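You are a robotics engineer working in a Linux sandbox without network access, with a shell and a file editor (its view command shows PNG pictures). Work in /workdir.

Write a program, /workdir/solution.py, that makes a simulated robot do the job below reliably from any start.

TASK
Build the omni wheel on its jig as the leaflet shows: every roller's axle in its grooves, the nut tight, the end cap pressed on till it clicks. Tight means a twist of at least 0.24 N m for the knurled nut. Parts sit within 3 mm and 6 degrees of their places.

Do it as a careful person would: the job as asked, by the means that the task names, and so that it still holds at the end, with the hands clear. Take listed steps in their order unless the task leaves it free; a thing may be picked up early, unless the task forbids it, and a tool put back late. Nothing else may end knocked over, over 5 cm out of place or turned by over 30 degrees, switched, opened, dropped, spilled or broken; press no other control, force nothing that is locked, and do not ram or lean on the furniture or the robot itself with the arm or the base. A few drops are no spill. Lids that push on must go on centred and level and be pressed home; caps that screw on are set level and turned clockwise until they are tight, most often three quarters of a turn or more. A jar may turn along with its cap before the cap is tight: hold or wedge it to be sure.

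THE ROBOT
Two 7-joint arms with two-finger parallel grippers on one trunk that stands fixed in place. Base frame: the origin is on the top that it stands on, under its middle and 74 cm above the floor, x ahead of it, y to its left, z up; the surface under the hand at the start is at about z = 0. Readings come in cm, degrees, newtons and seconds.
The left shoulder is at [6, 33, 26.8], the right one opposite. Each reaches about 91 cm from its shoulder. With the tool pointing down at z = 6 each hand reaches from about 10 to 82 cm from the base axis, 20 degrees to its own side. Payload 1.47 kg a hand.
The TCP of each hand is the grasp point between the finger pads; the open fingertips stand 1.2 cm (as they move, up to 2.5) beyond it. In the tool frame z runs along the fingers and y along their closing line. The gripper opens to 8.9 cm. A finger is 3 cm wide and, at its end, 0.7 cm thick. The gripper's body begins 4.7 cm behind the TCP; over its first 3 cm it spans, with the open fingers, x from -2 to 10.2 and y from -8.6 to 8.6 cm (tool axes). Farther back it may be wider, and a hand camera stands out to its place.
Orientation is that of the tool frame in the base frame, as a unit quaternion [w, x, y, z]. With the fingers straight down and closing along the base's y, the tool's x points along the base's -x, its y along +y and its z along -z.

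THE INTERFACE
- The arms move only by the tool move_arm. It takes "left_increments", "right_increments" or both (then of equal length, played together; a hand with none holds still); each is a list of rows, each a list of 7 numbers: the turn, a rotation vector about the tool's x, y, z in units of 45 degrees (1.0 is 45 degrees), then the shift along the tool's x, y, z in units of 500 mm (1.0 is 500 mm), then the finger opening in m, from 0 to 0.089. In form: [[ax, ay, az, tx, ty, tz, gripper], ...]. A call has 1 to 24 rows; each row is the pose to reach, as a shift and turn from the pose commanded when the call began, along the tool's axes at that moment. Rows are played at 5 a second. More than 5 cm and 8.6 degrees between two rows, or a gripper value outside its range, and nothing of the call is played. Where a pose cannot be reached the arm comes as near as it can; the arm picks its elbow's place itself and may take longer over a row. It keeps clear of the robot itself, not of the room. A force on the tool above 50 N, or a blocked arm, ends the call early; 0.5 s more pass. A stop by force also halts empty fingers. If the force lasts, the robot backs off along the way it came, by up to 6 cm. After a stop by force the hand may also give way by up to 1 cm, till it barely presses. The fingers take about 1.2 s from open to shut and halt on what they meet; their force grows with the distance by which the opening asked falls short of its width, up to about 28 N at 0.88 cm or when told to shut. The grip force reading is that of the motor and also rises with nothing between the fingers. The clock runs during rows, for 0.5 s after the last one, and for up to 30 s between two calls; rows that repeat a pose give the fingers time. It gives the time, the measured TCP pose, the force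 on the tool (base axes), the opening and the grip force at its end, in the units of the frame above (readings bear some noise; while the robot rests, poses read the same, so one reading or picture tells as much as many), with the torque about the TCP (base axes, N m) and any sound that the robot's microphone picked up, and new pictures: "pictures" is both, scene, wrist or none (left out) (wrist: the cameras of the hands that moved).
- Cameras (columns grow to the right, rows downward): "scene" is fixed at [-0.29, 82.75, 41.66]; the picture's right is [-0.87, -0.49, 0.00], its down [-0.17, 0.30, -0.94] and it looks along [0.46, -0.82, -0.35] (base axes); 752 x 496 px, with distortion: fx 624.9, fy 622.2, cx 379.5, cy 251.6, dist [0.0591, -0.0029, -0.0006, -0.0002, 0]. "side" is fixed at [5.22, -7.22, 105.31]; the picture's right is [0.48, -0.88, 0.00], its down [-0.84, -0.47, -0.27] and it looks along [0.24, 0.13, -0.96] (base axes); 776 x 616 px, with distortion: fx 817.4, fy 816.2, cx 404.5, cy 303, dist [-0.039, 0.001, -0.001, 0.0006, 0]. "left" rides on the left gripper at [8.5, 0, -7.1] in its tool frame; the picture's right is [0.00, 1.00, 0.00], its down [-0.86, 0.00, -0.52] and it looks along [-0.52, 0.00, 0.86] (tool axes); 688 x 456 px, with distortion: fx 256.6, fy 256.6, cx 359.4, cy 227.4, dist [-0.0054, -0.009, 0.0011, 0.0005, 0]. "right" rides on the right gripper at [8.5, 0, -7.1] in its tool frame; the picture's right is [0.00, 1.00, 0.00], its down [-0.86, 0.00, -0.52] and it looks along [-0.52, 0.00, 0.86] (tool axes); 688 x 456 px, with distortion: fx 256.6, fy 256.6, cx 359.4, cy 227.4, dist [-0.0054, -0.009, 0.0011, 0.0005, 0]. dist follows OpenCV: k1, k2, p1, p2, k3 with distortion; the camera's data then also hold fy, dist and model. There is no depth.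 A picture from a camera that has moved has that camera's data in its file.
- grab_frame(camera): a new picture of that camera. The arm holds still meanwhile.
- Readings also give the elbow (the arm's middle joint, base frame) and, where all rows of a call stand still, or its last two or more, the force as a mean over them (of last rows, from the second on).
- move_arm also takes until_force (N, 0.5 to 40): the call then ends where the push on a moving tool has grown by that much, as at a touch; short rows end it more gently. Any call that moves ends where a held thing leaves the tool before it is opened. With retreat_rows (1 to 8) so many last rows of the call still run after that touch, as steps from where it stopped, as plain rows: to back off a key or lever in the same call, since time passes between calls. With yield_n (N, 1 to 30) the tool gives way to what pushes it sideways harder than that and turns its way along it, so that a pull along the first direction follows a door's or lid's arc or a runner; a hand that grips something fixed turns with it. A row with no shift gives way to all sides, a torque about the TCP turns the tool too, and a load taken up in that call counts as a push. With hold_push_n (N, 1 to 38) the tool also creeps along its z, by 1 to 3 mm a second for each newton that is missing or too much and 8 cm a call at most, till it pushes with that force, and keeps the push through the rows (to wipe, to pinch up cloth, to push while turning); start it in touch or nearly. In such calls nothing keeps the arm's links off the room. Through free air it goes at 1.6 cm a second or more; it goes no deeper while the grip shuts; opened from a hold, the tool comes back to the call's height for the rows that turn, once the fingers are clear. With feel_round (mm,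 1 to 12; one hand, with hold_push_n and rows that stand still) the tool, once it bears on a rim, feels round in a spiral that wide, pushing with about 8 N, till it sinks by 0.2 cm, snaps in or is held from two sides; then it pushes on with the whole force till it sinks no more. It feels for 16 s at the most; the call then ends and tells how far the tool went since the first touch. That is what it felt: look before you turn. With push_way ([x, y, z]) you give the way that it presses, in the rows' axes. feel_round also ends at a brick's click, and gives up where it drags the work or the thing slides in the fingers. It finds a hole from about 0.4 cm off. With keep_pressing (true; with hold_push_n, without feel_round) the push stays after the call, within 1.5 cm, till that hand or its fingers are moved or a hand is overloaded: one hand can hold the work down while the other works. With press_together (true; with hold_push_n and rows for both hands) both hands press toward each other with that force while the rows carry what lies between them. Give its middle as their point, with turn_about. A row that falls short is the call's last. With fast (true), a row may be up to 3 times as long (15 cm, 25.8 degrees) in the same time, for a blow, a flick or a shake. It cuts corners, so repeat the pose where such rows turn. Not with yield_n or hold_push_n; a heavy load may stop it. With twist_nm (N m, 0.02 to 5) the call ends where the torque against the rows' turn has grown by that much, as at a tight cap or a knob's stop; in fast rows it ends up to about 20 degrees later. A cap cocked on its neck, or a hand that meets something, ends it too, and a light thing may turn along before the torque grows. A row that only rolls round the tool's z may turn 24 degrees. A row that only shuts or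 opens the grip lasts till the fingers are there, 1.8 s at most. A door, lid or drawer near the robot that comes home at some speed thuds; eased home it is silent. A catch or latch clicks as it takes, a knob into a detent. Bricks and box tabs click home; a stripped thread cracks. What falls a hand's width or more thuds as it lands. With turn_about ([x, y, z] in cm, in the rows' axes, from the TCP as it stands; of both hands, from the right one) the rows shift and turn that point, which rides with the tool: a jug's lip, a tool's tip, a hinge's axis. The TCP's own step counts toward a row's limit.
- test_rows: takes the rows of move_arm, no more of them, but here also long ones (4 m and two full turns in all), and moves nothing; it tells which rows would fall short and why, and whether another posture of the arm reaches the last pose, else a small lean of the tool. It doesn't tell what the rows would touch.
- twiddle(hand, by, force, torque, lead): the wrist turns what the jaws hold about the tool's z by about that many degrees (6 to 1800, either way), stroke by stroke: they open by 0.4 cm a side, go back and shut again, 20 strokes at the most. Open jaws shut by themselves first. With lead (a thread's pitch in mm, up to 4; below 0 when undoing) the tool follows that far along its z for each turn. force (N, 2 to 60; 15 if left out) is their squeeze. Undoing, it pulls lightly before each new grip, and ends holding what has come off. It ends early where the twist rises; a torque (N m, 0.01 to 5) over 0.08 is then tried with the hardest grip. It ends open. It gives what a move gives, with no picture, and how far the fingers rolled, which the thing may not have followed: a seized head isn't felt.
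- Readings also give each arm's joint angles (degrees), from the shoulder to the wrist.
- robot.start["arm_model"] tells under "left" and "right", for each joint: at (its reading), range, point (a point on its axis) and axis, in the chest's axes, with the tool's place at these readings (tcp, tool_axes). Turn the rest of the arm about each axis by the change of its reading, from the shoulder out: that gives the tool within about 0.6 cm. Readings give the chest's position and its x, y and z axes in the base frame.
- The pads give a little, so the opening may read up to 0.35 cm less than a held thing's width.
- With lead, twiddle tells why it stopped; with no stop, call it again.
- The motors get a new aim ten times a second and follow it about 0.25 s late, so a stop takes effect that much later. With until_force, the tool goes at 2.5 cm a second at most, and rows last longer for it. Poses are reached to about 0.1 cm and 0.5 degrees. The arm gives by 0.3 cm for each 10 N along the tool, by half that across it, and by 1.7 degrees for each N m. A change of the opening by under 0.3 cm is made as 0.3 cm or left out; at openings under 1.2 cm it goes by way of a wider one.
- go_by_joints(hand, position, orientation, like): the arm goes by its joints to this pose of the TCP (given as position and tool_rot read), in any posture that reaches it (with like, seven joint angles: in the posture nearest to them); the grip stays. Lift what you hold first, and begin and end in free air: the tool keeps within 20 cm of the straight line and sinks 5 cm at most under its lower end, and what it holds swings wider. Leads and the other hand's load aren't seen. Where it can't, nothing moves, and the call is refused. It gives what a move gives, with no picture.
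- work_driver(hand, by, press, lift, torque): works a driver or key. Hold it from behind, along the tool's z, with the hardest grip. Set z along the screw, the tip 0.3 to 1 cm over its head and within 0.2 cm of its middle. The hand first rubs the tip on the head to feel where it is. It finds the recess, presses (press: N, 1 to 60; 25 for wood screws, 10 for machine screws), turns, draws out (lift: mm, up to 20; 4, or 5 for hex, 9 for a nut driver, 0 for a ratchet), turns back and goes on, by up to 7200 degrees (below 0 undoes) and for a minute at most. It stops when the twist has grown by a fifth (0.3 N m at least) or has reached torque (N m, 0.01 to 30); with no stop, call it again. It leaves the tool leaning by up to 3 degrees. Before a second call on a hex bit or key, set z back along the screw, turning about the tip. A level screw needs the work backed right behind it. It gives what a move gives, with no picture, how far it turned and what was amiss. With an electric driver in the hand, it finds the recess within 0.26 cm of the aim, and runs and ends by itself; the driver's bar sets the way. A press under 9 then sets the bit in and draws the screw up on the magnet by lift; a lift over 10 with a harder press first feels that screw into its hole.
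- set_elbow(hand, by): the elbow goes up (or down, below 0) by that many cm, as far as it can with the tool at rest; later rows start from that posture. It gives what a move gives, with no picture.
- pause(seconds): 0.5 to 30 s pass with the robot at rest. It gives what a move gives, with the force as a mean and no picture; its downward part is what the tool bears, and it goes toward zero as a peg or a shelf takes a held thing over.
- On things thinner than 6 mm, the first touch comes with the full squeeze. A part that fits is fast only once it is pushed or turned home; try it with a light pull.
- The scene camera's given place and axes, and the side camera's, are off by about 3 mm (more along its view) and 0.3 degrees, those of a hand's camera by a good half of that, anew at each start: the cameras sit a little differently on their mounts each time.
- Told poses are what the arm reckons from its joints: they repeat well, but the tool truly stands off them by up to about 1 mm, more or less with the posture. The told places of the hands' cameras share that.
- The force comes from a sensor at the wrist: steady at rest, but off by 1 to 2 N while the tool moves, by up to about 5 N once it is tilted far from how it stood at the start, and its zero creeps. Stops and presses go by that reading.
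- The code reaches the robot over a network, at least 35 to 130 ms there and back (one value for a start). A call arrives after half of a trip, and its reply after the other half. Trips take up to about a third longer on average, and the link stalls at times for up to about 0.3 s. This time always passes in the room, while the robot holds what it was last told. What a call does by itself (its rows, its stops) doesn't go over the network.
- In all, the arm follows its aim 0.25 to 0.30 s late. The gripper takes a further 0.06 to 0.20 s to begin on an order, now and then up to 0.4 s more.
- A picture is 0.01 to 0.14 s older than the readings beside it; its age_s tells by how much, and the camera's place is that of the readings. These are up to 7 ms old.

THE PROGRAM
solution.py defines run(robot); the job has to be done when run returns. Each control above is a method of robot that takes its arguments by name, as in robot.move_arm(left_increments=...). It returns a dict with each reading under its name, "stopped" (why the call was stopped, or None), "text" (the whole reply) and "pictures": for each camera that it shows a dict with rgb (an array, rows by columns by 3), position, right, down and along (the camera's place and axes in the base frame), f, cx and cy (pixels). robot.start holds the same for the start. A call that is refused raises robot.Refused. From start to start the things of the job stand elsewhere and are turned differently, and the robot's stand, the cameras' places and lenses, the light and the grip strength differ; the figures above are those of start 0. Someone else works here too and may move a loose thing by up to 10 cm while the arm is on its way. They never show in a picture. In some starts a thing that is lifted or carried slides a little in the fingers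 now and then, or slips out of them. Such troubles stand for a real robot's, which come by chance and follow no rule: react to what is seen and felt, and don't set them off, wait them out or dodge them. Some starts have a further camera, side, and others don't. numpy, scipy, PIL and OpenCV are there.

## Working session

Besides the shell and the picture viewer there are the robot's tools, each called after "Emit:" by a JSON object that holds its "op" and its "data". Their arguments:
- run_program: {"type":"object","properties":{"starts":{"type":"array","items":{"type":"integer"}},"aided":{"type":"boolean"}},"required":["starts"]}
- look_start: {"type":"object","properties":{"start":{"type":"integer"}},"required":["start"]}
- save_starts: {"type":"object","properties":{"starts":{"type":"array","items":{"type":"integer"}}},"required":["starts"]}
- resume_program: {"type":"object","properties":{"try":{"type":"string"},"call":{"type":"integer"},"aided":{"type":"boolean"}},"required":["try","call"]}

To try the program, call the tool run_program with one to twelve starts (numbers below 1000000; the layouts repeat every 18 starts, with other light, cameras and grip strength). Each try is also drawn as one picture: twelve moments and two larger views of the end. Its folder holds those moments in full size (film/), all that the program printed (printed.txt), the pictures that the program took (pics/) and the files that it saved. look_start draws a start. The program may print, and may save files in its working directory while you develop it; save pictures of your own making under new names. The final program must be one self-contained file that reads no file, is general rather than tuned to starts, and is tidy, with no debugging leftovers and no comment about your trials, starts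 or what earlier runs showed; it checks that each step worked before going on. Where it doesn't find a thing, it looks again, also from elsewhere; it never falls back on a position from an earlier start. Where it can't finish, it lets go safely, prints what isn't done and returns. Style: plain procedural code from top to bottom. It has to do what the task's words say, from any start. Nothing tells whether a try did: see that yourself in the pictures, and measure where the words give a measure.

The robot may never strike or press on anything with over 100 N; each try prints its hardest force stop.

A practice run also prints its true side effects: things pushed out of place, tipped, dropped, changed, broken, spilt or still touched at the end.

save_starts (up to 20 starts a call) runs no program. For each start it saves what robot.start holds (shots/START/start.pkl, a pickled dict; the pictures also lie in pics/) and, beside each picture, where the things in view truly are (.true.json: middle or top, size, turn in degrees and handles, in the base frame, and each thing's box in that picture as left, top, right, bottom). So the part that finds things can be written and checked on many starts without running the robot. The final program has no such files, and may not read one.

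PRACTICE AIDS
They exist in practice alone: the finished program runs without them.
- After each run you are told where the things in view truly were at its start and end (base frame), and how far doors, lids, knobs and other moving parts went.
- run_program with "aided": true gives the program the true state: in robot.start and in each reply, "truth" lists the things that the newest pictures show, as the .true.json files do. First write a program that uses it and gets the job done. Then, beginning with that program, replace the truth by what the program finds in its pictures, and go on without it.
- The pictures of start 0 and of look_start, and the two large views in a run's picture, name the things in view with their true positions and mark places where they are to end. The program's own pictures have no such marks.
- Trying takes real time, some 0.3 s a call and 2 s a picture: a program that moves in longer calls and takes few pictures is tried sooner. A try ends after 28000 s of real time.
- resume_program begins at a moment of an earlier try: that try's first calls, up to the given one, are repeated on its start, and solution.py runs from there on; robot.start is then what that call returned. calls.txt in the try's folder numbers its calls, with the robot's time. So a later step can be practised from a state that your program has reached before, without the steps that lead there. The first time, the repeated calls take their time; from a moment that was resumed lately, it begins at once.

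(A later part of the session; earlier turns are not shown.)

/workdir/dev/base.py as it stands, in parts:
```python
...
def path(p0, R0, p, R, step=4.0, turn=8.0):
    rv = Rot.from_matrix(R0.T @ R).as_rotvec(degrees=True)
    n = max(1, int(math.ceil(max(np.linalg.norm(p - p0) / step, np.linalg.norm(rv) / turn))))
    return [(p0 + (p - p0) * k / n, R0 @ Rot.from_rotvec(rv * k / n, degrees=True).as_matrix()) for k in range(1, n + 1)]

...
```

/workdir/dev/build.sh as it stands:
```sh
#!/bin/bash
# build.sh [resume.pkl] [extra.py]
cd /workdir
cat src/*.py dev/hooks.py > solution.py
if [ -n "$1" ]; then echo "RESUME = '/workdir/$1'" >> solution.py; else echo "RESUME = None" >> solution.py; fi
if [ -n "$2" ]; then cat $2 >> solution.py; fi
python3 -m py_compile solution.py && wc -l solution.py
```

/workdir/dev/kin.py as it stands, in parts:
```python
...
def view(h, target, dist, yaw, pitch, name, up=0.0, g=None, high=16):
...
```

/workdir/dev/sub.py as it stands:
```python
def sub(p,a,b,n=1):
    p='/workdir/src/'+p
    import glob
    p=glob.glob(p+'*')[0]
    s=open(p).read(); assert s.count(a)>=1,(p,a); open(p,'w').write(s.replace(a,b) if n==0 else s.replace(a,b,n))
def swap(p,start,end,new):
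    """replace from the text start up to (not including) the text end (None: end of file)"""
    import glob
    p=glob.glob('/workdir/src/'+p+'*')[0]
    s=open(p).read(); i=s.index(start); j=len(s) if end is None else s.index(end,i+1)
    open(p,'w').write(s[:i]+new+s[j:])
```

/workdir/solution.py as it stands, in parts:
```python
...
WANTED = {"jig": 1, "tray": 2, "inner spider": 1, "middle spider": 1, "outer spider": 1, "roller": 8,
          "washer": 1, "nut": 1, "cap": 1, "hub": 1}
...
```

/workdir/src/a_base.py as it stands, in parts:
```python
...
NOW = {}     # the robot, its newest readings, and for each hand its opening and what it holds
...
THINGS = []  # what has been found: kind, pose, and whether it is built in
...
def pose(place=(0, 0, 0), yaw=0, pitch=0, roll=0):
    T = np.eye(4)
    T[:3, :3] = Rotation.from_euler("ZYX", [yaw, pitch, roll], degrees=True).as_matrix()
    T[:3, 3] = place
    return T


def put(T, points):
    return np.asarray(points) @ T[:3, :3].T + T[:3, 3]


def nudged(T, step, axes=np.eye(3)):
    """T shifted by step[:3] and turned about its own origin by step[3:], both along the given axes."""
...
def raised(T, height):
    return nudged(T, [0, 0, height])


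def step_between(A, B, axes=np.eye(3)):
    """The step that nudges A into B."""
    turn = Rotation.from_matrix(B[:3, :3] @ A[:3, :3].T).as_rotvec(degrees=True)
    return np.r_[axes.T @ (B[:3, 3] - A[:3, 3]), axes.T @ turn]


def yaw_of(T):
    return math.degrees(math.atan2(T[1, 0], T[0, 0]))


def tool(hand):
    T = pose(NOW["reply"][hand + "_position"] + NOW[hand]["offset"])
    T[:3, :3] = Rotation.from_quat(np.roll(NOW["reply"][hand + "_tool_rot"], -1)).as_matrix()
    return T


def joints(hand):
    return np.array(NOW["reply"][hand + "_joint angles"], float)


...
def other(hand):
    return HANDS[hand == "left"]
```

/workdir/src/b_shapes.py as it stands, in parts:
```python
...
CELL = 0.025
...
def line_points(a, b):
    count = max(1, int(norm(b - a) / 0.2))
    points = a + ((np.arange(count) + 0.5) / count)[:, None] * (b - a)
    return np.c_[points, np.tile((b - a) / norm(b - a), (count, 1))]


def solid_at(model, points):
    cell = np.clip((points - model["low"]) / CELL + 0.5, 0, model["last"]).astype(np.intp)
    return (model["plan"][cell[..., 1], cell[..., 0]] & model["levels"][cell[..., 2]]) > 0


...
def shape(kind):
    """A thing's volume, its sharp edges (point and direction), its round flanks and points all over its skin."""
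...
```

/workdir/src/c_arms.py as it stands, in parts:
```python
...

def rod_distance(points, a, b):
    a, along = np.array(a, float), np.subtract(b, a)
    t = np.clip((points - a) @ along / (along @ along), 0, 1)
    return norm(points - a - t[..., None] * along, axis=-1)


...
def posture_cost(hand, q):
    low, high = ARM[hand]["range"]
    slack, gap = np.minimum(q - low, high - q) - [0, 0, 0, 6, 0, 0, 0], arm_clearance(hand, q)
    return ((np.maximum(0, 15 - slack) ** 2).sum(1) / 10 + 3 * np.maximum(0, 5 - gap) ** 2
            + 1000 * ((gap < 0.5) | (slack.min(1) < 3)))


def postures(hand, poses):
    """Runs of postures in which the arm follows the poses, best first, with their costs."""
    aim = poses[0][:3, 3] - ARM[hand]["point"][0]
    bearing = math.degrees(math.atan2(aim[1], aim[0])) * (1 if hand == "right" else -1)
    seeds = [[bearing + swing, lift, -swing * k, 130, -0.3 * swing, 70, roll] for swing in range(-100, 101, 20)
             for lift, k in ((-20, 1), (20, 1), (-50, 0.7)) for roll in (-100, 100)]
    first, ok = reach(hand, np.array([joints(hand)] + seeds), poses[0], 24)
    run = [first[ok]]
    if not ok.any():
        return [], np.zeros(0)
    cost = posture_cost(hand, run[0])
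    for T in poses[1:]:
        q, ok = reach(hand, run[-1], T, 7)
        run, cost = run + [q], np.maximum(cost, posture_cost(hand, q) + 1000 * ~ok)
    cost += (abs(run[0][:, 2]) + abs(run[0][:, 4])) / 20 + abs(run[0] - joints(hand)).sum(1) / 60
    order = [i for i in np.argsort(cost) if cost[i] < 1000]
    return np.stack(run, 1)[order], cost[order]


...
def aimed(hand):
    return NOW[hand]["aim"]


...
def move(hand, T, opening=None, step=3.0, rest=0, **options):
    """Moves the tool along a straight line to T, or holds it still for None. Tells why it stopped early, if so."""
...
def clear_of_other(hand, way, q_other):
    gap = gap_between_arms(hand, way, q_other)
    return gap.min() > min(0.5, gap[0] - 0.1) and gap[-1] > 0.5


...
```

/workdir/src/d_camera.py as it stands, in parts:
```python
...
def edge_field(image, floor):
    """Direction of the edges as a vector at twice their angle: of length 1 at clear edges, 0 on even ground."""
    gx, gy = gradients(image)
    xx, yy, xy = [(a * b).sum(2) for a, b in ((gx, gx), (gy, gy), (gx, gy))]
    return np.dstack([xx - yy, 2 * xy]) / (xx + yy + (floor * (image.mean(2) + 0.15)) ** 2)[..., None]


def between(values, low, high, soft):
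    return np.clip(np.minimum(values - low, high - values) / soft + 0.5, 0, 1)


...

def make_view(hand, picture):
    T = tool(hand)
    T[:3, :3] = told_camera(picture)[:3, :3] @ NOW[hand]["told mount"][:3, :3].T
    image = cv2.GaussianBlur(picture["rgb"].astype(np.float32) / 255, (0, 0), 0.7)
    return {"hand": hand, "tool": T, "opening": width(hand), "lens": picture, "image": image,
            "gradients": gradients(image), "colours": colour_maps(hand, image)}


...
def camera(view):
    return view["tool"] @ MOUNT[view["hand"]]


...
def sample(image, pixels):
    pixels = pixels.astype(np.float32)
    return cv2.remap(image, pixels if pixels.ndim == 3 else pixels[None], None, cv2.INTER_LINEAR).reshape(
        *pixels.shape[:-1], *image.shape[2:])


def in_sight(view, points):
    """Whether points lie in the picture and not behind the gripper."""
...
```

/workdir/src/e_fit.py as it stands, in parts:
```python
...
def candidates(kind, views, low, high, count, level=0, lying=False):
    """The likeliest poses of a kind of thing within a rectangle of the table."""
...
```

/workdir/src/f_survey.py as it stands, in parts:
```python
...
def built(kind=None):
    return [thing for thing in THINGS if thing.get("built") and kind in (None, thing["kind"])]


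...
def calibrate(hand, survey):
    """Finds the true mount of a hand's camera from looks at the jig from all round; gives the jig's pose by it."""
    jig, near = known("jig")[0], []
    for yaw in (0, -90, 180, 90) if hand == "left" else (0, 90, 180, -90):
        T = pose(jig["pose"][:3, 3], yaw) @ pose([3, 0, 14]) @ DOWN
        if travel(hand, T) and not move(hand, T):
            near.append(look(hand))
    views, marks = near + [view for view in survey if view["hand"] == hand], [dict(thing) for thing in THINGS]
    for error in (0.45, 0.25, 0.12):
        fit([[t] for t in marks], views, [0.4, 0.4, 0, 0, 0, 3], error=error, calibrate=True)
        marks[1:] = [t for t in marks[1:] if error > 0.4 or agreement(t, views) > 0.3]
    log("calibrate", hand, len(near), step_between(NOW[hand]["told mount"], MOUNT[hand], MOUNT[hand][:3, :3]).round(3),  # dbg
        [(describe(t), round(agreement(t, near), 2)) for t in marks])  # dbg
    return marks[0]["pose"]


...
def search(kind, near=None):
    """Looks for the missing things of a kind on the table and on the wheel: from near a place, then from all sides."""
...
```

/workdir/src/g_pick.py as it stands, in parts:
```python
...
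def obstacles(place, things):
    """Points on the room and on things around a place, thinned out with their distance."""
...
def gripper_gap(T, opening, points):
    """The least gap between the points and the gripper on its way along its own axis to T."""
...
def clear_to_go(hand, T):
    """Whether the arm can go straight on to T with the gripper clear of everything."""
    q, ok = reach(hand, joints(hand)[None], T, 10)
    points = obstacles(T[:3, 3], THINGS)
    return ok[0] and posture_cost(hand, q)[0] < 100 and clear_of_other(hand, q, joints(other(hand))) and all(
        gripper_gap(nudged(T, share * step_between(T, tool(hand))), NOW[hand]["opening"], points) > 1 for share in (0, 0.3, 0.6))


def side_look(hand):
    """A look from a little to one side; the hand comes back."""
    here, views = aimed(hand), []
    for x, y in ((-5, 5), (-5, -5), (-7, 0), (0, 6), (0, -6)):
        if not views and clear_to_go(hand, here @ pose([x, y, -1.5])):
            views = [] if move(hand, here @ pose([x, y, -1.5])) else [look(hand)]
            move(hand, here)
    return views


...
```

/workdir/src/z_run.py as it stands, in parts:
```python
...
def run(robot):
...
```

```bash
cd /workdir && cat > dev/lint.py <<'EOF'
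import ast,subprocess
src=subprocess.run("cat /workdir/src/*.py | grep -v '# dbg'",shell=True,capture_output=True,text=True).stdout
tree=ast.parse(src)
funcs={n.name for n in tree.body if isinstance(n,ast.FunctionDef)}
for n in tree.body:
    if isinstance(n,ast.FunctionDef):
        names={a.id for a in ast.walk(n) if isinstance(a,ast.Name) and isinstance(a.ctx,ast.Store)}|{a.arg for a in ast.walk(n) if isinstance(a,ast.arg)}
        if names&funcs: print('shadow',n.name,names&funcs)
        loads={a.id for a in ast.walk(n) if isinstance(a,ast.Name) and isinstance(a.ctx,ast.Load)}
        un={x for x in names-loads if x!='_'}
        if un: print('unused',n.name,un)
used={a.id for a in ast.walk(tree) if isinstance(a,ast.Name) and isinstance(a.ctx,ast.Load)}
print('unused functions',funcs-used)
print('unused globals',{t.id for n in tree.body if isinstance(n,ast.Assign) for t in n.targets if isinstance(t,ast.Name)}-used)
for i,l in enumerate(src.splitlines()):
    if len(l)>120: print(len(l),l)
print(len(src.splitlines()),'lines')
EOF
python3 dev/lint.py
```

```text
shadow shape {'outline'}
shadow gap_between_arms {'apart'}
shadow postures {'run', 'swing', 'lift'}
shadow way_to {'run'}
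shadow swing_to {'run'}
shadow go_over {'run'}
shadow fit {'calibrate'}
shadow calibrate {'survey'}
unused functions set()
unused globals set()
121             flanks += [(r, z, (r1 - r0) / (z1 - z0)) for r, z, *_ in line_points(np.array([r0, z0]), np.array([r1, z1]))]
125         loops = [np.round((loop - model["low"][:2]) / CELL).astype(np.int32) for loop in (outline, hole) if loop is not None]
125         edges = edges[(edges[:, 2] > 0.39) & ((edges[:, 2] > 0.8) | (norm(edges[:, :2], axis=1) > 1.6) | (kind == "washer"))]
126     return {"table": table, "grey": neutral * between(light, -0.55, 9, 0.2), "dark": neutral * between(light, -9, -0.42, 0.2),
122             "wood": between(red, 0.21, 0.5, 0.05) * between(blue, -0.5, -0.04, 0.05), "blue": between(blue, 0.38, 9, 0.2),
126         maps += weight * np.dstack([sample(view["colours"][colour], pixels), edge_field(sample(view["image"], pixels), 0.06)])
129         found.append({"kind": kind, "pose": pose(place, yaws[scores[:, row, column].argmax()], 90 * lying), "score": best.max()})
134     views = sorted(views, key=lambda view: norm((camera(view) - start)[:3, 3]) + 99 * (not in_sight(view, start[None, :3, 3])[0]))[:3]
125     inside = sum(solid_at(shape(t["kind"]), put(inv(t["pose"] @ shape(t["kind"])["frame"]), points)).mean() for t in built())
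123         found = [thing for level in levels for thing in candidates(kind, views, low, high, WANTED[kind] + 2, level, lying)]
126     outside = np.array([np.maximum(x - high[:, 0], low[:, 0] - x), np.maximum(y - high[:, 1], low[:, 1] - y), z - high[:, 2]])
124     """Grips on a kind of part: cost, whether it only serves to shift the part, width, turn, leans and place on the pads."""
121         thing["pose"] = pose(place, yaw_of(thing["pose"]), -math.degrees(math.asin(np.clip(thing["pose"][2, 0], -1, 1))))
129         gripper_gap(nudged(T, share * step_between(T, tool(hand))), NOW[hand]["opening"], points) > 1 for share in (0, 0.3, 0.6))
122     guesses = [([0, 0, 0], [0.07, 0.05, 0.03, *turns], 0)] + [([0, 0, z], [0.04, 0.05, 0.3, *turns], 0.05) for z in sinks]
129     NOW[hand]["thing"].update({"pose": actual if actual[2, 2] < 0.5 else target, "tries": 0, "hard": False, "in the way": False})
122     return parts[max(i for i, thing in enumerate(parts) if thing["kind"] in ("jig", "hub") or "spider" in thing["kind"]):]
128         turn, shift = [0, 0, 1.6 * size * math.sin(phase * 2 / 3)], 0.1 * size * np.array([math.cos(phase), math.sin(phase), 0])
125     """Lowers the held part past the height at which it meets the wheel to the bottom, working it past what it catches on."""
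123         stopped = move(hand, raised(aimed(hand), goal - height), step=0.08 if slow else 0.25, until_force=4 if slow else 6)
1623 lines
```

```bash
cd /workdir && python3 - <<'EOF'
import sys,re; sys.path.insert(0,'dev')
from sub import *
def rename(prefix, func, old, new):
    import glob
    p=glob.glob('/workdir/src/'+prefix+'*')[0]; s=open(p).read()
    i=s.index('def '+func+'('); m=re.search(r'\n\n\n',s[i:]); j=i+m.start() if m else len(s)
    body=s[i:j]; head,rest=body.split('(',1)
    open(p,'w').write(s[:i]+head+'('+re.sub(r'\b'+old+r'\b',new,rest)+s[j:])
rename('b_','shape','outline','border')
rename('c_','gap_between_arms','apart','distance')
for a,b in (('run','chain'),('swing','turn'),('lift','raise_by')): rename('c_','postures',a,b)
for f in ('way_to','swing_to','go_over'): rename('c_',f,'run','chain')
sub('c_','"""Runs of postures in which','"""Chains of postures in which')
rename('e_','fit','calibrate','mount_too')
sub('f_','error=error, calibrate=True','error=error, mount_too=True')
rename('f_','calibrate','survey','far')
sub('b_','''            flanks += [(r, z, (r1 - r0) / (z1 - z0)) for r, z, *_ in line_points(np.array([r0, z0]), np.array([r1, z1]))]
''','''            side = line_points(np.array([r0, z0]), np.array([r1, z1]))
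            flanks += [(r, z, (r1 - r0) / (z1 - z0)) for r, z in side[:, :2]]
''')
sub('b_','''        loops = [np.round((loop - model["low"][:2]) / CELL).astype(np.int32) for loop in (border, hole) if loop is not None]
''','''        loops = [np.round((loop - model["low"][:2]) / CELL).astype(np.int32)
                 for loop in (border, hole) if loop is not None]
''')
sub('b_','''        edges = edges[(edges[:, 2] > 0.39) & ((edges[:, 2] > 0.8) | (norm(edges[:, :2], axis=1) > 1.6) | (kind == "washer"))]
''','''        on_flange = (edges[:, 2] <= 0.8) & (norm(edges[:, :2], axis=1) <= 1.6) & (kind == "hub")
        edges = edges[(edges[:, 2] > 0.39) & ~on_flange]
''')
swap('d_','    return {"table": table, "grey"','\n\n\ndef make_view','''    return {"table": table,
            "grey": neutral * between(light, -0.55, 9, 0.2),
            "dark": neutral * between(light, -9, -0.42, 0.2),
            "steel": neutral * between(light, -0.95, 9, 0.2),
            "wood": between(red, 0.21, 0.5, 0.05) * between(blue, -0.5, -0.04, 0.05),
            "blue": between(blue, 0.38, 9, 0.2),
            "orange": between(red, 0.48, 1.1, 0.1) * between(blue, -9, -0.22, 0.1),
            "red": between(red, 0.55, 9, 0.2) * between(blue, -0.22, 0.3, 0.1)}''')
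sub('e_','''        maps += weight * np.dstack([sample(view["colours"][colour], pixels), edge_field(sample(view["image"], pixels), 0.06)])
''','''        edges = edge_field(sample(view["image"], pixels), 0.06)
        maps += weight * np.dstack([sample(view["colours"][colour], pixels), edges])
''')
sub('e_','''        found.append({"kind": kind, "pose": pose(place, yaws[scores[:, row, column].argmax()], 90 * lying), "score": best.max()})
''','''        yaw = yaws[scores[:, row, column].argmax()]
        found.append({"kind": kind, "pose": pose(place, yaw, 90 * lying), "score": best.max()})
''')
sub('e_','''    views = sorted(views, key=lambda view: norm((camera(view) - start)[:3, 3]) + 99 * (not in_sight(view, start[None, :3, 3])[0]))[:3]
''','''    views = sorted(views, key=lambda v: (not in_sight(v, start[None, :3, 3])[0], norm((camera(v) - start)[:3, 3])))[:3]
''')
sub('f_','''    inside = sum(solid_at(shape(t["kind"]), put(inv(t["pose"] @ shape(t["kind"])["frame"]), points)).mean() for t in built())
''','''    inside = sum(solid_at(shape(t["kind"]), put(inv(t["pose"] @ shape(t["kind"])["frame"]), points)).mean()
                 for t in built())
''')
sub('f_','''[thing for level in levels for thing in candidates(kind, views, low, high, WANTED[kind] + 2, level, lying)]''','''[t for level in levels for t in candidates(kind, views, low, high, WANTED[kind] + 2, level, lying)]''')
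sub('g_','''    outside = np.array([np.maximum(x - high[:, 0], low[:, 0] - x), np.maximum(y - high[:, 1], low[:, 1] - y), z - high[:, 2]])
''','''    outside = np.array([np.maximum(x - high[:, 0], low[:, 0] - x),
                        np.maximum(y - high[:, 1], low[:, 1] - y), z - high[:, 2]])
''')
sub('g_','''"""Grips on a kind of part: cost, whether it only serves to shift the part, width, turn, leans and place on the pads."""''','''"""Grips on a kind of part: cost, whether it only serves to shift it, width, turn, leans and place on the pads."""''')
sub('g_','''        thing["pose"] = pose(place, yaw_of(thing["pose"]), -math.degrees(math.asin(np.clip(thing["pose"][2, 0], -1, 1))))
''','''        axle = thing["pose"][:3, 0]
        thing["pose"] = pose(place, yaw_of(thing["pose"]), -math.degrees(math.atan2(axle[2], norm(axle[:2]))))
''')
swap('g_','    points = obstacles(T[:3, 3], THINGS)\n    return ok[0]','\n\n\ndef side_look','''    points, way = obstacles(T[:3, 3], THINGS), [nudged(T, s * step_between(T, tool(hand))) for s in (0, 0.3, 0.6)]
    return (ok[0] and posture_cost(hand, q)[0] < 100 and clear_of_other(hand, q, joints(other(hand)))
            and all(gripper_gap(place, NOW[hand]["opening"], points) > 1 for place in way))''')
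sub('g_','''    guesses = [([0, 0, 0], [0.07, 0.05, 0.03, *turns], 0)] + [([0, 0, z], [0.04, 0.05, 0.3, *turns], 0.05) for z in sinks]
''','''    guesses = [([0, 0, 0], [0.07, 0.05, 0.03, *turns], 0)]
    guesses += [([0, 0, z], [0.04, 0.05, 0.3, *turns], 0.05) for z in sinks]
''')
sub('g_','''    NOW[hand]["thing"].update({"pose": actual if actual[2, 2] < 0.5 else target, "tries": 0, "hard": False, "in the way": False})
''','''    lying = actual if actual[2, 2] < 0.5 else target
    NOW[hand]["thing"].update({"pose": lying, "tries": 0, "hard": False, "in the way": False})
''')
sub('h_','''    return parts[max(i for i, thing in enumerate(parts) if thing["kind"] in ("jig", "hub") or "spider" in thing["kind"]):]''','''    return parts[max(i for i, t in enumerate(parts) if t["kind"] in ("jig", "hub") or "spider" in t["kind"]):]''')
sub('h_','''        turn, shift = [0, 0, 1.6 * size * math.sin(phase * 2 / 3)], 0.1 * size * np.array([math.cos(phase), math.sin(phase), 0])
''','''        turn = np.array([0, 0, 1.6 * size * math.sin(phase * 2 / 3)])
        shift = 0.1 * size * np.array([math.cos(phase), math.sin(phase), 0])
''')
sub('h_','''"""Lowers the held part past the height at which it meets the wheel to the bottom, working it past what it catches on."""''','''"""Lowers the held part, which meets the wheel at the entry height, to the bottom, freeing it where it catches."""''')
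sub('h_','''        stopped = move(hand, raised(aimed(hand), goal - height), step=0.08 if slow else 0.25, until_force=4 if slow else 6)
''','''        step, force = (0.08, 4) if slow else (0.25, 6)
        stopped = move(hand, raised(aimed(hand), goal - height), step=step, until_force=force)
''')
EOF
python3 dev/lint.py; grep -n "With mount_too\|chain" src/*.py | cut -c1-170; dev/build.sh
```

```text
unused functions {'run'}
unused globals set()
1638 lines
src/c_arms.py:112:    chain = [first[ok]]
src/c_arms.py:115:    cost = posture_cost(hand, chain[0])
src/c_arms.py:117:        q, ok = reach(hand, chain[-1], T, 7)
src/c_arms.py:118:        chain, cost = chain + [q], np.maximum(cost, posture_cost(hand, q) + 1000 * ~ok)
src/c_arms.py:119:    cost += (abs(chain[0][:, 2]) + abs(chain[0][:, 4])) / 20 + abs(chain[0] - joints(hand)).sum(1) / 60
src/c_arms.py:121:    return np.stack(chain, 1)[order], cost[order]
src/c_arms.py:182:def way_to(hand, chain):
src/c_arms.py:183:    """The postures from the present one to the end of a chain, or None if the room or the parts are in the way."""
src/c_arms.py:184:    way = joints(hand) + np.linspace(0, 1, 21)[:, None] * (chain[0] - joints(hand))
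src/c_arms.py:187:        return np.vstack([way, chain[1:]])
src/c_arms.py:215:    for chain in postures(hand, [T])[0]:
src/c_arms.py:216:        if passing is None or clear_of_other(other(hand), passing, chain[0]):
src/c_arms.py:217:            way = way_to(hand, chain)
src/c_arms.py:218:            if way is not None and clear_of_other(hand, way, joints(other(hand))) and swing(hand, T, chain[0]):
src/c_arms.py:269:    ways = [way for chain in postures(hand, poses)[0][:25] for way in [way_to(hand, chain)] if way is not None]
src/e_fit.py:56:    of nudged(); error: how far their edges may be off. With mount_too, the camera's mount is fitted as well."""
src/e_fit.py:59:    mount, others = NOW[hand]["told mount"] if mount_too else MOUNT[hand], [*others, *itertools.chain(*groups)]
1767 solution.py
```

Emit:
{"op": "run_program", "data": {"starts": [100,101,102,103,104,105,106,107,108,109,110,111], "aided": true}}

```text
start 100: the program ran to its end; ended at 1060 s after 501 calls; force stops 0; side effects: none; picture: runs/036_start100/film.png
truly, at the start (base frame, cm): drive hub middle [9.1, 11.0, 4.5], turned 2.0 degrees; inner spider middle [16.3, -8.3, 0.8], turned -73.0 degrees; middle spider middle [38.3, -6.1, 1.5], turned -109.0 degrees; outer spider middle [28.7, -29.2, 0.5], turned -147.0 degrees; clamp washer middle [44.2, 27.1, 1.2], turned -90.0 degrees; roller middle [23.2, 30.2, 2.0], turned -89.0 degrees; roller middle [17.3, 3.5, 1.4], turned -78.0 degrees; roller middle [42.8, 9.6, 1.4], turned -102.0 degrees; roller middle [23.4, 16.4, 2.0], turned -89.0 degrees; roller middle [29.3, 10.0, 2.2], turned -105.0 degrees; roller middle [34.5, 28.1, 2.0], turned -86.0 degrees; roller middle [34.9, 23.5, 2.0], turned -86.0 degrees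; roller middle [35.2, 18.9, 2.0], turned -86.0 degrees; knurled nut middle [14.1, 17.8, 0.7], turned 16.0 degrees; end cap middle [36.4, 11.8, 0.8], turned 70.0 degrees; roller holder middle [34.7, 25.8, 1.1], turned -86.0 degrees
truly, at the end (base frame, cm): drive hub middle [29.0, 5.5, 7.3], turned -4.0 degrees; inner spider middle [29.0, 5.5, 4.2], turned -94.0 degrees; middle spider middle [29.0, 5.5, 6.5], turned -94.0 degrees; outer spider middle [29.0, 5.5, 8.4], turned -94.0 degrees; clamp washer middle [29.0, 5.4, 9.1], turned -29.0 degrees; roller middle [32.7, 8.6, 7.8], turned -139.0 degrees; roller middle [33.8, 5.2, 4.9], turned -4.0 degrees; roller middle [24.1, 5.9, 4.9], turned 176.0 degrees; roller middle [29.4, 10.3, 4.9], turned -94.0 degrees; roller middle [25.8, 9.1, 7.8], turned -49.0 degrees; roller middle [32.1, 1.8, 7.8], turned -50.0 degrees; roller middle [25.3, 2.3, 7.8], turned -139.0 degrees; roller middle [28.7, 0.6, 4.9], turned -94.0 degrees; knurled nut middle [29.0, 5.5, 10.0], turned -61.0 degrees; end cap middle [29.0, 5.5, 11.8], turned 65.0 degrees; roller holder middle [34.7, 25.8, 1.1], turned -86.0 degrees
The wheel is built.

start 101: the program ran to its end; ended at 1068 s after 529 calls; force stops 0; side effects: none; picture: runs/036_start101/film.png
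truly, at the start (base frame, cm): drive hub middle [43.7, 15.7, 4.5], turned -79.0 degrees; inner spider middle [14.2, -3.7, 0.8], turned -156.0 degrees; middle spider middle [38.8, -10.1, 1.5], turned -77.0 degrees; outer spider middle [23.1, -26.2, 0.5], turned 169.0 degrees; clamp washer middle [43.6, 23.5, 1.2], turned -100.0 degrees; roller middle [18.5, 7.9, 1.4], turned 95.0 degrees; roller middle [24.5, 24.4, 1.9], turned 127.0 degrees; roller middle [21.7, 13.5, 1.4], turned -113.0 degrees; roller middle [43.0, 7.0, 1.4], turned -4.0 degrees; roller middle [34.1, 34.6, 2.0], turned -94.0 degrees; roller middle [33.1, 24.1, 1.9], turned -147.0 degrees; roller middle [26.7, -4.1, 1.4], turned 164.0 degrees; roller middle [5.5, 13.6, 1.4], turned 0.0 degrees; knurled nut middle [41.8, 33.8, 0.7], turned -116.0 degrees; end cap middle [32.6, 15.0, 0.8], turned -143.0 degrees; leaflet middle [58.4, 5.5, 13.3], turned -90.0 degrees
truly, at the end (base frame, cm): drive hub middle [29.0, 5.5, 7.3], turned -95.0 degrees; inner spider middle [29.0, 5.5, 4.2], turned -95.0 degrees; middle spider middle [29.0, 5.5, 6.5], turned -5.0 degrees; outer spider middle [29.0, 5.5, 8.4], turned 174.0 degrees; clamp washer middle [29.0, 5.5, 9.1], turned 144.0 degrees; roller middle [24.2, 6.0, 4.9], turned 174.0 degrees; roller middle [32.1, 1.7, 7.8], turned 130.0 degrees; roller middle [28.6, 0.6, 4.9], turned 85.0 degrees; roller middle [33.9, 5.0, 4.9], turned -5.0 degrees; roller middle [25.2, 2.4, 7.8], turned -140.0 degrees; roller middle [32.8, 8.5, 7.8], turned -140.0 degrees; roller middle [29.5, 10.3, 4.9], turned -96.0 degrees; roller middle [26.0, 9.3, 7.8], turned 129.0 degrees; knurled nut middle [29.0, 5.5, 10.0], turned 160.0 degrees; end cap middle [29.0,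 5.5, 11.8], turned -149.0 degrees; roller holder middle [33.6, 27.8, 1.1], turned -95.0 degrees
The wheel is built.

start 102: the program ran to its end; ended at 1183 s after 601 calls; force stops 0; side effects: none; picture: runs/036_start102/film.png
truly, at the start (base frame, cm): drive hub middle [40.7, 8.3, 4.5], turned -174.0 degrees; inner spider middle [20.0, -20.6, 0.8], turned -17.0 degrees; middle spider middle [40.3, -9.8, 1.5], turned -91.0 degrees; outer spider middle [44.0, -31.6, 0.5], turned 163.0 degrees; clamp washer middle [44.3, 28.6, 1.2], turned -77.0 degrees; roller middle [24.5, 32.9, 2.0], turned -90.0 degrees; roller middle [24.5, 28.3, 2.0], turned -90.0 degrees; roller middle [9.6, 2.7, 1.4], turned 101.0 degrees; roller middle [23.4, 16.2, 1.7], turned 177.0 degrees; roller middle [33.5, 33.6, 2.0], turned -94.0 degrees; roller middle [31.6, 13.2, 1.4], turned -44.0 degrees; roller middle [19.9, 7.9, 1.4], turned 4.0 degrees; roller middle [26.3, -5.0, 1.4], turned 10.0 degrees; knurled nut middle [12.5, 10.6, 0.7], turned -125.0 degrees; end cap middle [40.1, 0.4, 0.8], turned 145.0 degrees; roller holder middle [33.1, 26.7, 1.1], turned -94.0 degrees
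truly, at the end (base frame, cm): drive hub middle [29.0, 5.5, 7.3], turned 175.0 degrees; inner spider middle [29.0, 5.5, 4.2], turned -6.0 degrees; middle spider middle [29.0, 5.5, 6.5], turned -96.0 degrees; outer spider middle [29.0, 5.5, 8.4], turned -96.0 degrees; clamp washer middle [28.9, 5.5, 9.1], turned 142.0 degrees; roller middle [26.0, 9.3, 7.8], turned -51.0 degrees; roller middle [32.7, 8.6, 7.8], turned -140.0 degrees; roller middle [32.1, 1.7, 7.8], turned 129.0 degrees; roller middle [33.8, 5.0, 4.9], turned -5.0 degrees; roller middle [25.3, 2.5, 7.8], turned -141.0 degrees; roller middle [28.5, 0.6, 4.9], turned 84.0 degrees; roller middle [24.2, 6.0, 4.9], turned 174.0 degrees; roller middle [29.5, 10.3, 4.9], turned 85.0 degrees; knurled nut middle [29.0, 5.5, 10.0], turned -152.0 degrees; end cap middle [29.0, 5.5, 11.8], turned 139.0 degrees; roller holder middle [33.1, 26.7, 1.1], turned -94.0 degrees
The wheel is built.

start 103: the program ran to its end; ended at 1120 s after 531 calls; force stops 0; side effects: none; picture: runs/036_start103/film.png
truly, at the start (base frame, cm): drive hub middle [36.6, -0.7, 4.5], turned -62.0 degrees; inner spider middle [5.9, -16.6, 0.8], turned 46.0 degrees; middle spider middle [34.2, -14.2, 1.5], turned -91.0 degrees; outer spider middle [43.4, -31.9, 0.5], turned -126.0 degrees; clamp washer middle [39.1, 17.1, 1.2], turned -74.0 degrees; roller middle [21.0, 26.7, 2.0], turned -88.0 degrees; roller middle [21.2, 22.1, 2.0], turned -88.0 degrees; roller middle [12.2, 7.2, 1.4], turned -101.0 degrees; roller middle [21.5, 12.9, 2.0], turned -88.0 degrees; roller middle [30.9, 28.7, 2.0], turned -93.0 degrees; roller middle [9.0, 18.9, 1.4], turned 137.0 degrees; roller middle [16.0, 2.1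, 1.4], turned 91.0 degrees; roller middle [19.2, -12.1, 1.4], turned -87.0 degrees; knurled nut middle [40.2, 29.9, 0.7], turned -126.0 degrees; end cap middle [9.3, -2.9, 0.8], turned -63.0 degrees; leaflet middle [53.4, 0.5, 13.3], turned -90.0 degrees
truly, at the end (base frame, cm): drive hub middle [24.0, 0.5, 7.3], turned -95.0 degrees; inner spider middle [24.0, 0.5, 4.2], turned 84.0 degrees; middle spider middle [24.0, 0.5, 6.5], turned -6.0 degrees; outer spider middle [24.0, 0.5, 8.4], turned -96.0 degrees; clamp washer middle [24.0, 0.4, 9.1], turned -13.0 degrees; roller middle [20.2, -2.5, 7.8], turned -141.0 degrees; roller middle [20.9, 4.3, 7.8], turned -51.0 degrees; roller middle [23.5, -4.3, 4.9], turned -96.0 degrees; roller middle [24.5, 5.3, 4.9], turned -96.0 degrees; roller middle [27.0, -3.2, 7.8], turned -51.0 degrees; roller middle [27.8, 3.5, 7.8], turned -141.0 degrees; roller middle [28.8, 0.0, 4.9], turned 174.0 degrees; roller middle [19.1, 1.0, 4.9], turned 174.0 degrees; knurled nut middle [24.0, 0.5, 10.0], turned 160.0 degrees; end cap middle [24.0, 0.5, 11.8], turned -65.0 degrees; roller holder middle [30.5, 21.8, 1.1], turned -93.0 degrees
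The wheel is built.

start 104: the program ran to its end; ended at 1076 s after 538 calls; force stops 0; side effects: none; picture: runs/036_start104/film.png
truly, at the start (base frame, cm): drive hub middle [44.6, 9.2, 4.5], turned -99.0 degrees; inner spider middle [15.1, -9.8, 0.8], turned -54.0 degrees; middle spider middle [39.8, -12.9, 1.5], turned -90.0 degrees; outer spider middle [22.5, -34.6, 0.5], turned -39.0 degrees; clamp washer middle [44.3, 26.2, 1.2], turned -107.0 degrees; roller middle [24.4, 37.3, 2.0], turned -96.0 degrees; roller middle [24.0, 32.7, 2.0], turned -96.0 degrees; roller middle [38.6, 9.4, 1.4], turned -7.0 degrees; roller middle [23.1, 23.6, 2.0], turned -96.0 degrees; roller middle [20.7, 10.8, 1.4], turned 31.0 degrees; roller middle [13.7, 18.9, 1.4], turned -103.0 degrees; roller middle [36.0, 19.2, 1.9], turned 14.0 degrees; roller middle [13.9, 8.0, 1.4], turned 49.0 degrees; knurled nut middle [43.7, 36.9, 0.7], turned -71.0 degrees; end cap middle [42.0, -1.3, 0.8], turned 70.0 degrees; roller holder middle [34.5, 27.2, 1.1], turned -80.0 degrees
truly, at the end (base frame, cm): drive hub middle [29.0, 5.5, 7.3], turned -95.0 degrees; inner spider middle [29.0, 5.5, 4.2], turned -6.0 degrees; middle spider middle [29.0, 5.5, 6.5], turned -96.0 degrees; outer spider middle [29.0, 5.5, 8.4], turned -96.0 degrees; clamp washer middle [29.1, 5.5, 9.1], turned -170.0 degrees; roller middle [25.3, 2.4, 7.8], turned -141.0 degrees; roller middle [26.0, 9.3, 7.8], turned -51.0 degrees; roller middle [32.8, 8.5, 7.8], turned 39.0 degrees; roller middle [28.5, 0.7, 4.9], turned -96.0 degrees; roller middle [29.6, 10.3, 4.9], turned -96.0 degrees; roller middle [33.8, 5.0, 4.9], turned 174.0 degrees; roller middle [32.1, 1.8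, 7.8], turned -51.0 degrees; roller middle [24.2, 6.0, 4.9], turned 174.0 degrees; knurled nut middle [29.0, 5.5, 10.0], turned -178.0 degrees; end cap middle [29.0, 5.5, 11.8], turned 63.0 degrees; roller holder middle [34.5, 27.2, 1.1], turned -80.0 degrees
The wheel is built.

start 105: the program ran to its end; ended at 1043 s after 532 calls; force stops 0; side effects: none; picture: runs/036_start105/film.png
truly, at the start (base frame, cm): drive hub middle [38.4, 13.5, 4.5], turned -82.0 degrees; inner spider middle [18.0, -17.2, 0.8], turned -76.0 degrees; middle spider middle [34.2, -14.0, 1.5], turned -92.0 degrees; outer spider middle [22.9, -37.0, 0.5], turned -141.0 degrees; clamp washer middle [38.3, 20.9, 1.2], turned -95.0 degrees; roller middle [4.9, 13.6, 1.4], turned 8.0 degrees; roller middle [19.5, 23.3, 2.0], turned -90.0 degrees; roller middle [18.8, 2.2, 2.2], turned 162.0 degrees; roller middle [11.4, -6.2, 1.4], turned -131.0 degrees; roller middle [27.7, 27.7, 2.0], turned -82.0 degrees; roller middle [28.4, 23.2, 2.0], turned -82.0 degrees; roller middle [29.0, 18.6, 2.0], turned -82.0 degrees; roller middle [29.3, 9.8, 1.4], turned 20.0 degrees; knurled nut middle [39.9, 31.2, 0.7], turned -94.0 degrees; end cap middle [36.2, -0.9, 0.8], turned -38.0 degrees; washer rest middle [38.3, 20.9, 0.9], turned -95.0 degrees
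truly, at the end (base frame, cm): drive hub middle [24.0, 0.5, 7.3], turned -95.0 degrees; inner spider middle [24.0, 0.5, 4.2], turned -95.0 degrees; middle spider middle [24.0, 0.5, 6.5], turned -94.0 degrees; outer spider middle [24.0, 0.5, 8.4], turned -95.0 degrees; clamp washer middle [24.0, 0.5, 9.1], turned -146.0 degrees; roller middle [20.9, 4.2, 7.8], turned 131.0 degrees; roller middle [20.4, -2.7, 7.8], turned -140.0 degrees; roller middle [24.4, 5.3, 4.9], turned 85.0 degrees; roller middle [28.8, 0.1, 4.9], turned -5.0 degrees; roller middle [27.2, -3.2, 7.8], turned -49.0 degrees; roller middle [27.7, 3.6, 7.8], turned -139.0 degrees; roller middle [23.6, -4.4, 4.9], turned -95.0 degrees; roller middle [19.1, 0.9, 4.9], turned -5.0 degrees; knurled nut middle [24.0, 0.5, 10.0], turned -172.0 degrees; end cap middle [24.0, 0.5, 11.8], turned -42.0 degrees; roller holder middle [28.7, 20.9, 1.1], turned -82.0 degrees
The wheel is built.

start 106: the program ran to its end; ended at 1120 s after 569 calls; force stops 0; side effects: none; picture: runs/036_start106/film.png
truly, at the start (base frame, cm): drive hub middle [37.0, 12.9, 4.5], turned -85.0 degrees; inner spider middle [19.7, -15.9, 0.8], turned -66.0 degrees; middle spider middle [35.5, -14.5, 1.5], turned -90.0 degrees; outer spider middle [22.3, -35.9, 0.5], turned -163.0 degrees; clamp washer middle [37.0, 21.6, 1.2], turned -113.0 degrees; roller middle [2.9, 14.6, 1.4], turned -24.0 degrees; roller middle [20.6, 24.2, 2.0], turned -86.0 degrees; roller middle [20.9, 19.6, 2.0], turned -86.0 degrees; roller middle [28.8, -3.6, 2.2], turned 134.0 degrees; roller middle [38.6, 0.4, 1.4], turned 166.0 degrees; roller middle [21.4, 4.0, 2.2], turned 155.0 degrees; roller middle [12.2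, 12.5, 1.4], turned 163.0 degrees; roller middle [28.5, 7.8, 1.5], turned 166.0 degrees; knurled nut middle [44.1, 29.6, 0.7], turned -100.0 degrees; end cap middle [40.2, 7.2, 0.8], turned -40.0 degrees; washer rest middle [37.0, 21.6, 0.9], turned -113.0 degrees
truly, at the end (base frame, cm): drive hub middle [24.0, 0.5, 7.3], turned -95.0 degrees; inner spider middle [24.0, 0.5, 4.2], turned -95.0 degrees; middle spider middle [24.0, 0.5, 6.5], turned -95.0 degrees; outer spider middle [24.0, 0.5, 8.4], turned 175.0 degrees; clamp washer middle [23.9, 0.6, 9.1], turned 7.0 degrees; roller middle [27.1, -3.2, 7.8], turned 129.0 degrees; roller middle [27.7, 3.6, 7.8], turned -140.0 degrees; roller middle [23.6, -4.4, 4.9], turned -96.0 degrees; roller middle [28.8, 0.1, 4.9], turned 175.0 degrees; roller middle [24.5, 5.3, 4.9], turned 84.0 degrees; roller middle [20.9, 4.3, 7.8], turned -50.0 degrees; roller middle [19.2, 1.0, 4.9], turned 175.0 degrees; roller middle [20.2, -2.6, 7.8], turned -140.0 degrees; knurled nut middle [24.0, 0.5, 10.0], turned -171.0 degrees; end cap middle [24.0, 0.5, 11.8], turned -45.0 degrees; washer rest middle [37.0, 21.7, 0.9], turned -113.0 degrees
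The wheel is built.

start 107: the program ran to its end; ended at 1086 s after 537 calls; force stops 0; side effects: none; picture: runs/036_start107/film.png
truly, at the start (base frame, cm): drive hub middle [41.0, 14.9, 4.5], turned 30.0 degrees; inner spider middle [19.9, -12.2, 0.8], turned 126.0 degrees; middle spider middle [39.9, -16.3, 1.5], turned -177.0 degrees; outer spider middle [39.1, -35.9, 0.5], turned -116.0 degrees; clamp washer middle [43.9, 30.1, 1.2], turned -94.0 degrees; roller middle [26.5, 32.8, 2.0], turned -91.0 degrees; roller middle [14.1, 24.7, 1.4], turned 178.0 degrees; roller middle [13.7, 0.6, 1.4], turned 9.0 degrees; roller middle [30.6, 10.3, 2.2], turned -8.0 degrees; roller middle [35.4, 36.4, 2.0], turned -87.0 degrees; roller middle [35.7, 31.8, 2.0], turned -87.0 degrees; roller middle [24.2, 5.0, 2.2], turned 19.0 degrees; roller middle [35.5, 24.8, 1.9], turned 8.0 degrees; knurled nut middle [31.1, -5.5, 0.7], turned 171.0 degrees; end cap middle [17.3, 6.8, 0.8], turned -25.0 degrees; leaflet middle [58.4, 5.5, 13.3], turned -90.0 degrees
truly, at the end (base frame, cm): drive hub middle [29.0, 5.5, 7.3], turned -5.0 degrees; inner spider middle [29.0, 5.5, 4.2], turned 174.0 degrees; middle spider middle [29.0, 5.5, 6.5], turned -96.0 degrees; outer spider middle [29.0, 5.5, 8.4], turned -6.0 degrees; clamp washer middle [29.1, 5.5, 9.1], turned 179.0 degrees; roller middle [26.0, 9.3, 7.8], turned -51.0 degrees; roller middle [32.0, 1.7, 7.8], turned 129.0 degrees; roller middle [28.5, 0.6, 4.9], turned 84.0 degrees; roller middle [29.5, 10.3, 4.9], turned 84.0 degrees; roller middle [25.2, 2.5, 7.8], turned -141.0 degrees; roller middle [33.8, 5.0, 4.9], turned -5.0 degrees; roller middle [24.2, 5.9, 4.9], turned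 -6.0 degrees; roller middle [32.8, 8.5, 7.8], turned 39.0 degrees; knurled nut middle [29.0, 5.5, 10.0], turned 145.0 degrees; end cap middle [29.0, 5.5, 11.8], turned -35.0 degrees; roller holder middle [35.8, 29.5, 1.1], turned -87.0 degrees
The wheel is built.

start 108: the program ran to its end; ended at 1018 s after 516 calls; force stops 0; side effects: none; picture: runs/036_start108/film.png
truly, at the start (base frame, cm): drive hub middle [40.3, 11.0, 4.5], turned -108.0 degrees; inner spider middle [15.8, -6.8, 0.8], turned -14.0 degrees; middle spider middle [40.5, -10.9, 1.5], turned -90.0 degrees; outer spider middle [32.1, -28.8, 0.5], turned -17.0 degrees; clamp washer middle [43.6, 19.7, 1.2], turned -107.0 degrees; roller middle [24.8, 35.6, 2.0], turned -95.0 degrees; roller middle [22.8, 18.2, 1.5], turned 19.0 degrees; roller middle [5.7, 13.7, 1.4], turned 14.0 degrees; roller middle [45.3, 1.1, 1.4], turned 1.0 degrees; roller middle [31.8, 12.9, 1.4], turned 98.0 degrees; roller middle [35.5, 27.9, 2.0], turned -93.0 degrees; roller middle [35.2, 23.3, 2.0], turned -93.0 degrees; roller middle [20.7, 3.6, 1.4], turned 70.0 degrees; knurled nut middle [49.8, 32.0, 0.7], turned -73.0 degrees; end cap middle [31.4, -6.0, 0.8], turned -104.0 degrees; leaflet middle [58.5, 6.4, 13.3], turned -90.0 degrees
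truly, at the end (base frame, cm): drive hub middle [29.0, 5.5, 7.3], turned -94.0 degrees; inner spider middle [29.0, 5.5, 4.2], turned -4.0 degrees; middle spider middle [29.0, 5.5, 6.5], turned -94.0 degrees; outer spider middle [29.0, 5.5, 8.4], turned -4.0 degrees; clamp washer middle [28.9, 5.5, 9.1], turned 173.0 degrees; roller middle [32.3, 1.9, 7.8], turned -49.0 degrees; roller middle [29.4, 10.3, 4.9], turned 86.0 degrees; roller middle [25.4, 2.3, 7.8], turned 41.0 degrees; roller middle [28.7, 0.6, 4.9], turned -94.0 degrees; roller middle [32.7, 8.6, 7.8], turned -139.0 degrees; roller middle [25.8, 9.2, 7.8], turned 131.0 degrees; roller middle [33.9, 5.1, 4.9], turned -4.0 degrees; roller middle [24.2, 5.8, 4.9], turned 176.0 degrees; knurled nut middle [29.0, 5.5, 10.0], turned -140.0 degrees; end cap middle [29.0, 5.5, 11.8], turned -108.0 degrees; roller holder middle [35.3, 25.6, 1.1], turned -93.0 degrees
The wheel is built.

start 109: the program ran to its end; ended at 1076 s after 519 calls; force stops 0; side effects: none; picture: runs/036_start109/film.png
truly, at the start (base frame, cm): drive hub middle [44.0, 10.7, 4.5], turned -87.0 degrees; inner spider middle [22.5, -14.8, 0.8], turned 34.0 degrees; middle spider middle [40.9, -14.2, 1.5], turned -91.0 degrees; outer spider middle [20.8, -31.8, 0.5], turned -178.0 degrees; clamp washer middle [45.1, 18.3, 1.2], turned -82.0 degrees; roller middle [25.2, 29.6, 2.0], turned -90.0 degrees; roller middle [25.3, 25.1, 2.0], turned -90.0 degrees; roller middle [16.4, 0.9, 1.4], turned -71.0 degrees; roller middle [25.1, 12.3, 1.5], turned 38.0 degrees; roller middle [34.7, 29.7, 2.0], turned -89.0 degrees; roller middle [36.0, 8.1, 1.4], turned 147.0 degrees; roller middle [8.8, 8.6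, 1.4], turned 12.0 degrees; roller middle [24.7, 3.3, 2.2], turned 96.0 degrees; knurled nut middle [42.7, 30.3, 0.7], turned -119.0 degrees; end cap middle [39.5, -2.3, 0.8], turned 50.0 degrees; roller holder middle [34.8, 22.8, 1.1], turned -89.0 degrees
truly, at the end (base frame, cm): drive hub middle [29.0, 0.5, 7.3], turned -95.0 degrees; inner spider middle [29.0, 0.5, 4.2], turned 85.0 degrees; middle spider middle [29.0, 0.5, 6.5], turned -95.0 degrees; outer spider middle [29.0, 0.5, 8.4], turned 175.0 degrees; clamp washer middle [29.0, 0.5, 9.1], turned -16.0 degrees; roller middle [25.4, -2.6, 7.8], turned -140.0 degrees; roller middle [26.0, 4.3, 7.8], turned -50.0 degrees; roller middle [24.2, 0.9, 4.9], turned 175.0 degrees; roller middle [33.9, 0.1, 4.9], turned 175.0 degrees; roller middle [32.1, -3.2, 7.8], turned -50.0 degrees; roller middle [29.5, 5.3, 4.9], turned 85.0 degrees; roller middle [32.7, 3.6, 7.8], turned 40.0 degrees; roller middle [28.6, -4.4, 4.9], turned 85.0 degrees; knurled nut middle [29.0, 0.5, 10.0], turned 165.0 degrees; end cap middle [29.0, 0.5, 11.8], turned 45.0 degrees; roller holder middle [34.8, 22.8, 1.1], turned -89.0 degrees
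The wheel is built.

start 110: the program ran to its end; ended at 1055 s after 535 calls; force stops 0; side effects: none; picture: runs/036_start110/film.png
truly, at the start (base frame, cm): drive hub middle [12.4, 20.0, 4.5], turned -24.0 degrees; inner spider middle [16.0, -11.1, 0.8], turned -34.0 degrees; middle spider middle [40.5, -9.5, 1.5], turned -90.0 degrees; outer spider middle [24.8, -33.1, 0.5], turned -27.0 degrees; clamp washer middle [42.6, 22.8, 1.2], turned -81.0 degrees; roller middle [33.7, 2.5, 2.2], turned 106.0 degrees; roller middle [42.8, 10.9, 1.4], turned -169.0 degrees; roller middle [15.7, 12.5, 1.4], turned 72.0 degrees; roller middle [22.0, 21.7, 2.0], turned -87.0 degrees; roller middle [38.1, 14.1, 1.4], turned 58.0 degrees; roller middle [34.8, 30.3, 2.0], turned -98.0 degrees; roller middle [25.4, 9.8, 2.2], turned 147.0 degrees; roller middle [33.6, 21.2, 2.0], turned -98.0 degrees; knurled nut middle [43.0, 35.2, 0.7], turned -97.0 degrees; end cap middle [39.7, 2.6, 0.8], turned -81.0 degrees; leaflet middle [58.4, 5.5, 13.3], turned -90.0 degrees
truly, at the end (base frame, cm): drive hub middle [29.0, 5.5, 7.3], turned 88.0 degrees; inner spider middle [29.0, 5.5, 4.2], turned -3.0 degrees; middle spider middle [29.0, 5.5, 6.5], turned -93.0 degrees; outer spider middle [29.0, 5.5, 8.4], turned -3.0 degrees; clamp washer middle [28.9, 5.5, 9.1], turned 168.0 degrees; roller middle [24.2, 5.8, 4.9], turned -3.0 degrees; roller middle [28.8, 0.6, 4.9], turned 87.0 degrees; roller middle [33.9, 5.2, 4.9], turned -3.0 degrees; roller middle [25.8, 9.2, 7.8], turned -48.0 degrees; roller middle [29.3, 10.3, 4.9], turned 87.0 degrees; roller middle [32.3, 1.9, 7.8], turned 132.0 degrees; roller middle [25.4, 2.3, 7.8], turned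 42.0 degrees; roller middle [32.6, 8.8, 7.8], turned -138.0 degrees; knurled nut middle [29.0, 5.5, 10.0], turned -162.0 degrees; end cap middle [29.0, 5.5, 11.8], turned -84.0 degrees; roller holder middle [34.5, 28.0, 1.1], turned -98.0 degrees
The wheel is built.

start 111: the program ran to its end; ended at 1104 s after 548 calls; force stops 0; side effects: none; picture: runs/036_start111/film.png
truly, at the start (base frame, cm): drive hub middle [42.2, 12.0, 4.5], turned 8.0 degrees; inner spider middle [19.2, -14.8, 0.8], turned -87.0 degrees; middle spider middle [38.1, -7.5, 1.5], turned -75.0 degrees; outer spider middle [37.4, -28.8, 0.5], turned -21.0 degrees; clamp washer middle [44.6, 19.2, 1.2], turned -93.0 degrees; roller middle [24.5, 32.9, 2.0], turned -90.0 degrees; roller middle [15.3, 13.9, 1.4], turned -3.0 degrees; roller middle [24.5, 23.7, 2.0], turned -90.0 degrees; roller middle [21.2, -5.4, 1.4], turned 57.0 degrees; roller middle [34.3, 12.1, 1.8], turned 177.0 degrees; roller middle [35.6, 31.2, 2.0], turned -95.0 degrees; roller middle [14.9, -3.9, 1.4], turned 62.0 degrees; roller middle [24.6, 13.5, 1.4], turned -78.0 degrees; knurled nut middle [44.4, 25.5, 0.7], turned -89.0 degrees; end cap middle [9.1, 15.2, 0.8], turned 89.0 degrees; roller holder middle [35.4, 28.9, 1.1], turned -95.0 degrees
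truly, at the end (base frame, cm): drive hub middle [29.0, 5.5, 7.3], turned 88.0 degrees; inner spider middle [29.0, 5.5, 4.2], turned -94.0 degrees; middle spider middle [29.0, 5.5, 6.5], turned -94.0 degrees; outer spider middle [29.0, 5.5, 8.4], turned -3.0 degrees; clamp washer middle [28.9, 5.5, 9.1], turned 124.0 degrees; roller middle [32.3, 1.9, 7.8], turned -49.0 degrees; roller middle [24.2, 5.9, 4.9], turned 176.0 degrees; roller middle [32.7, 8.7, 7.8], turned -139.0 degrees; roller middle [33.8, 5.1, 4.9], turned -3.0 degrees; roller middle [29.4, 10.4, 4.9], turned -94.0 degrees; roller middle [25.4, 2.3, 7.8], turned -139.0 degrees; roller middle [28.7, 0.6, 4.9], turned 86.0 degrees; roller middle [25.8, 9.2, 7.8], turned -49.0 degrees; knurled nut middle [29.0, 5.5, 10.0], turned -170.0 degrees; end cap middle [29.0, 5.5, 11.8], turned 86.0 degrees; roller holder middle [35.4, 29.0, 1.1], turned -95.0 degrees
The wheel is built.
```

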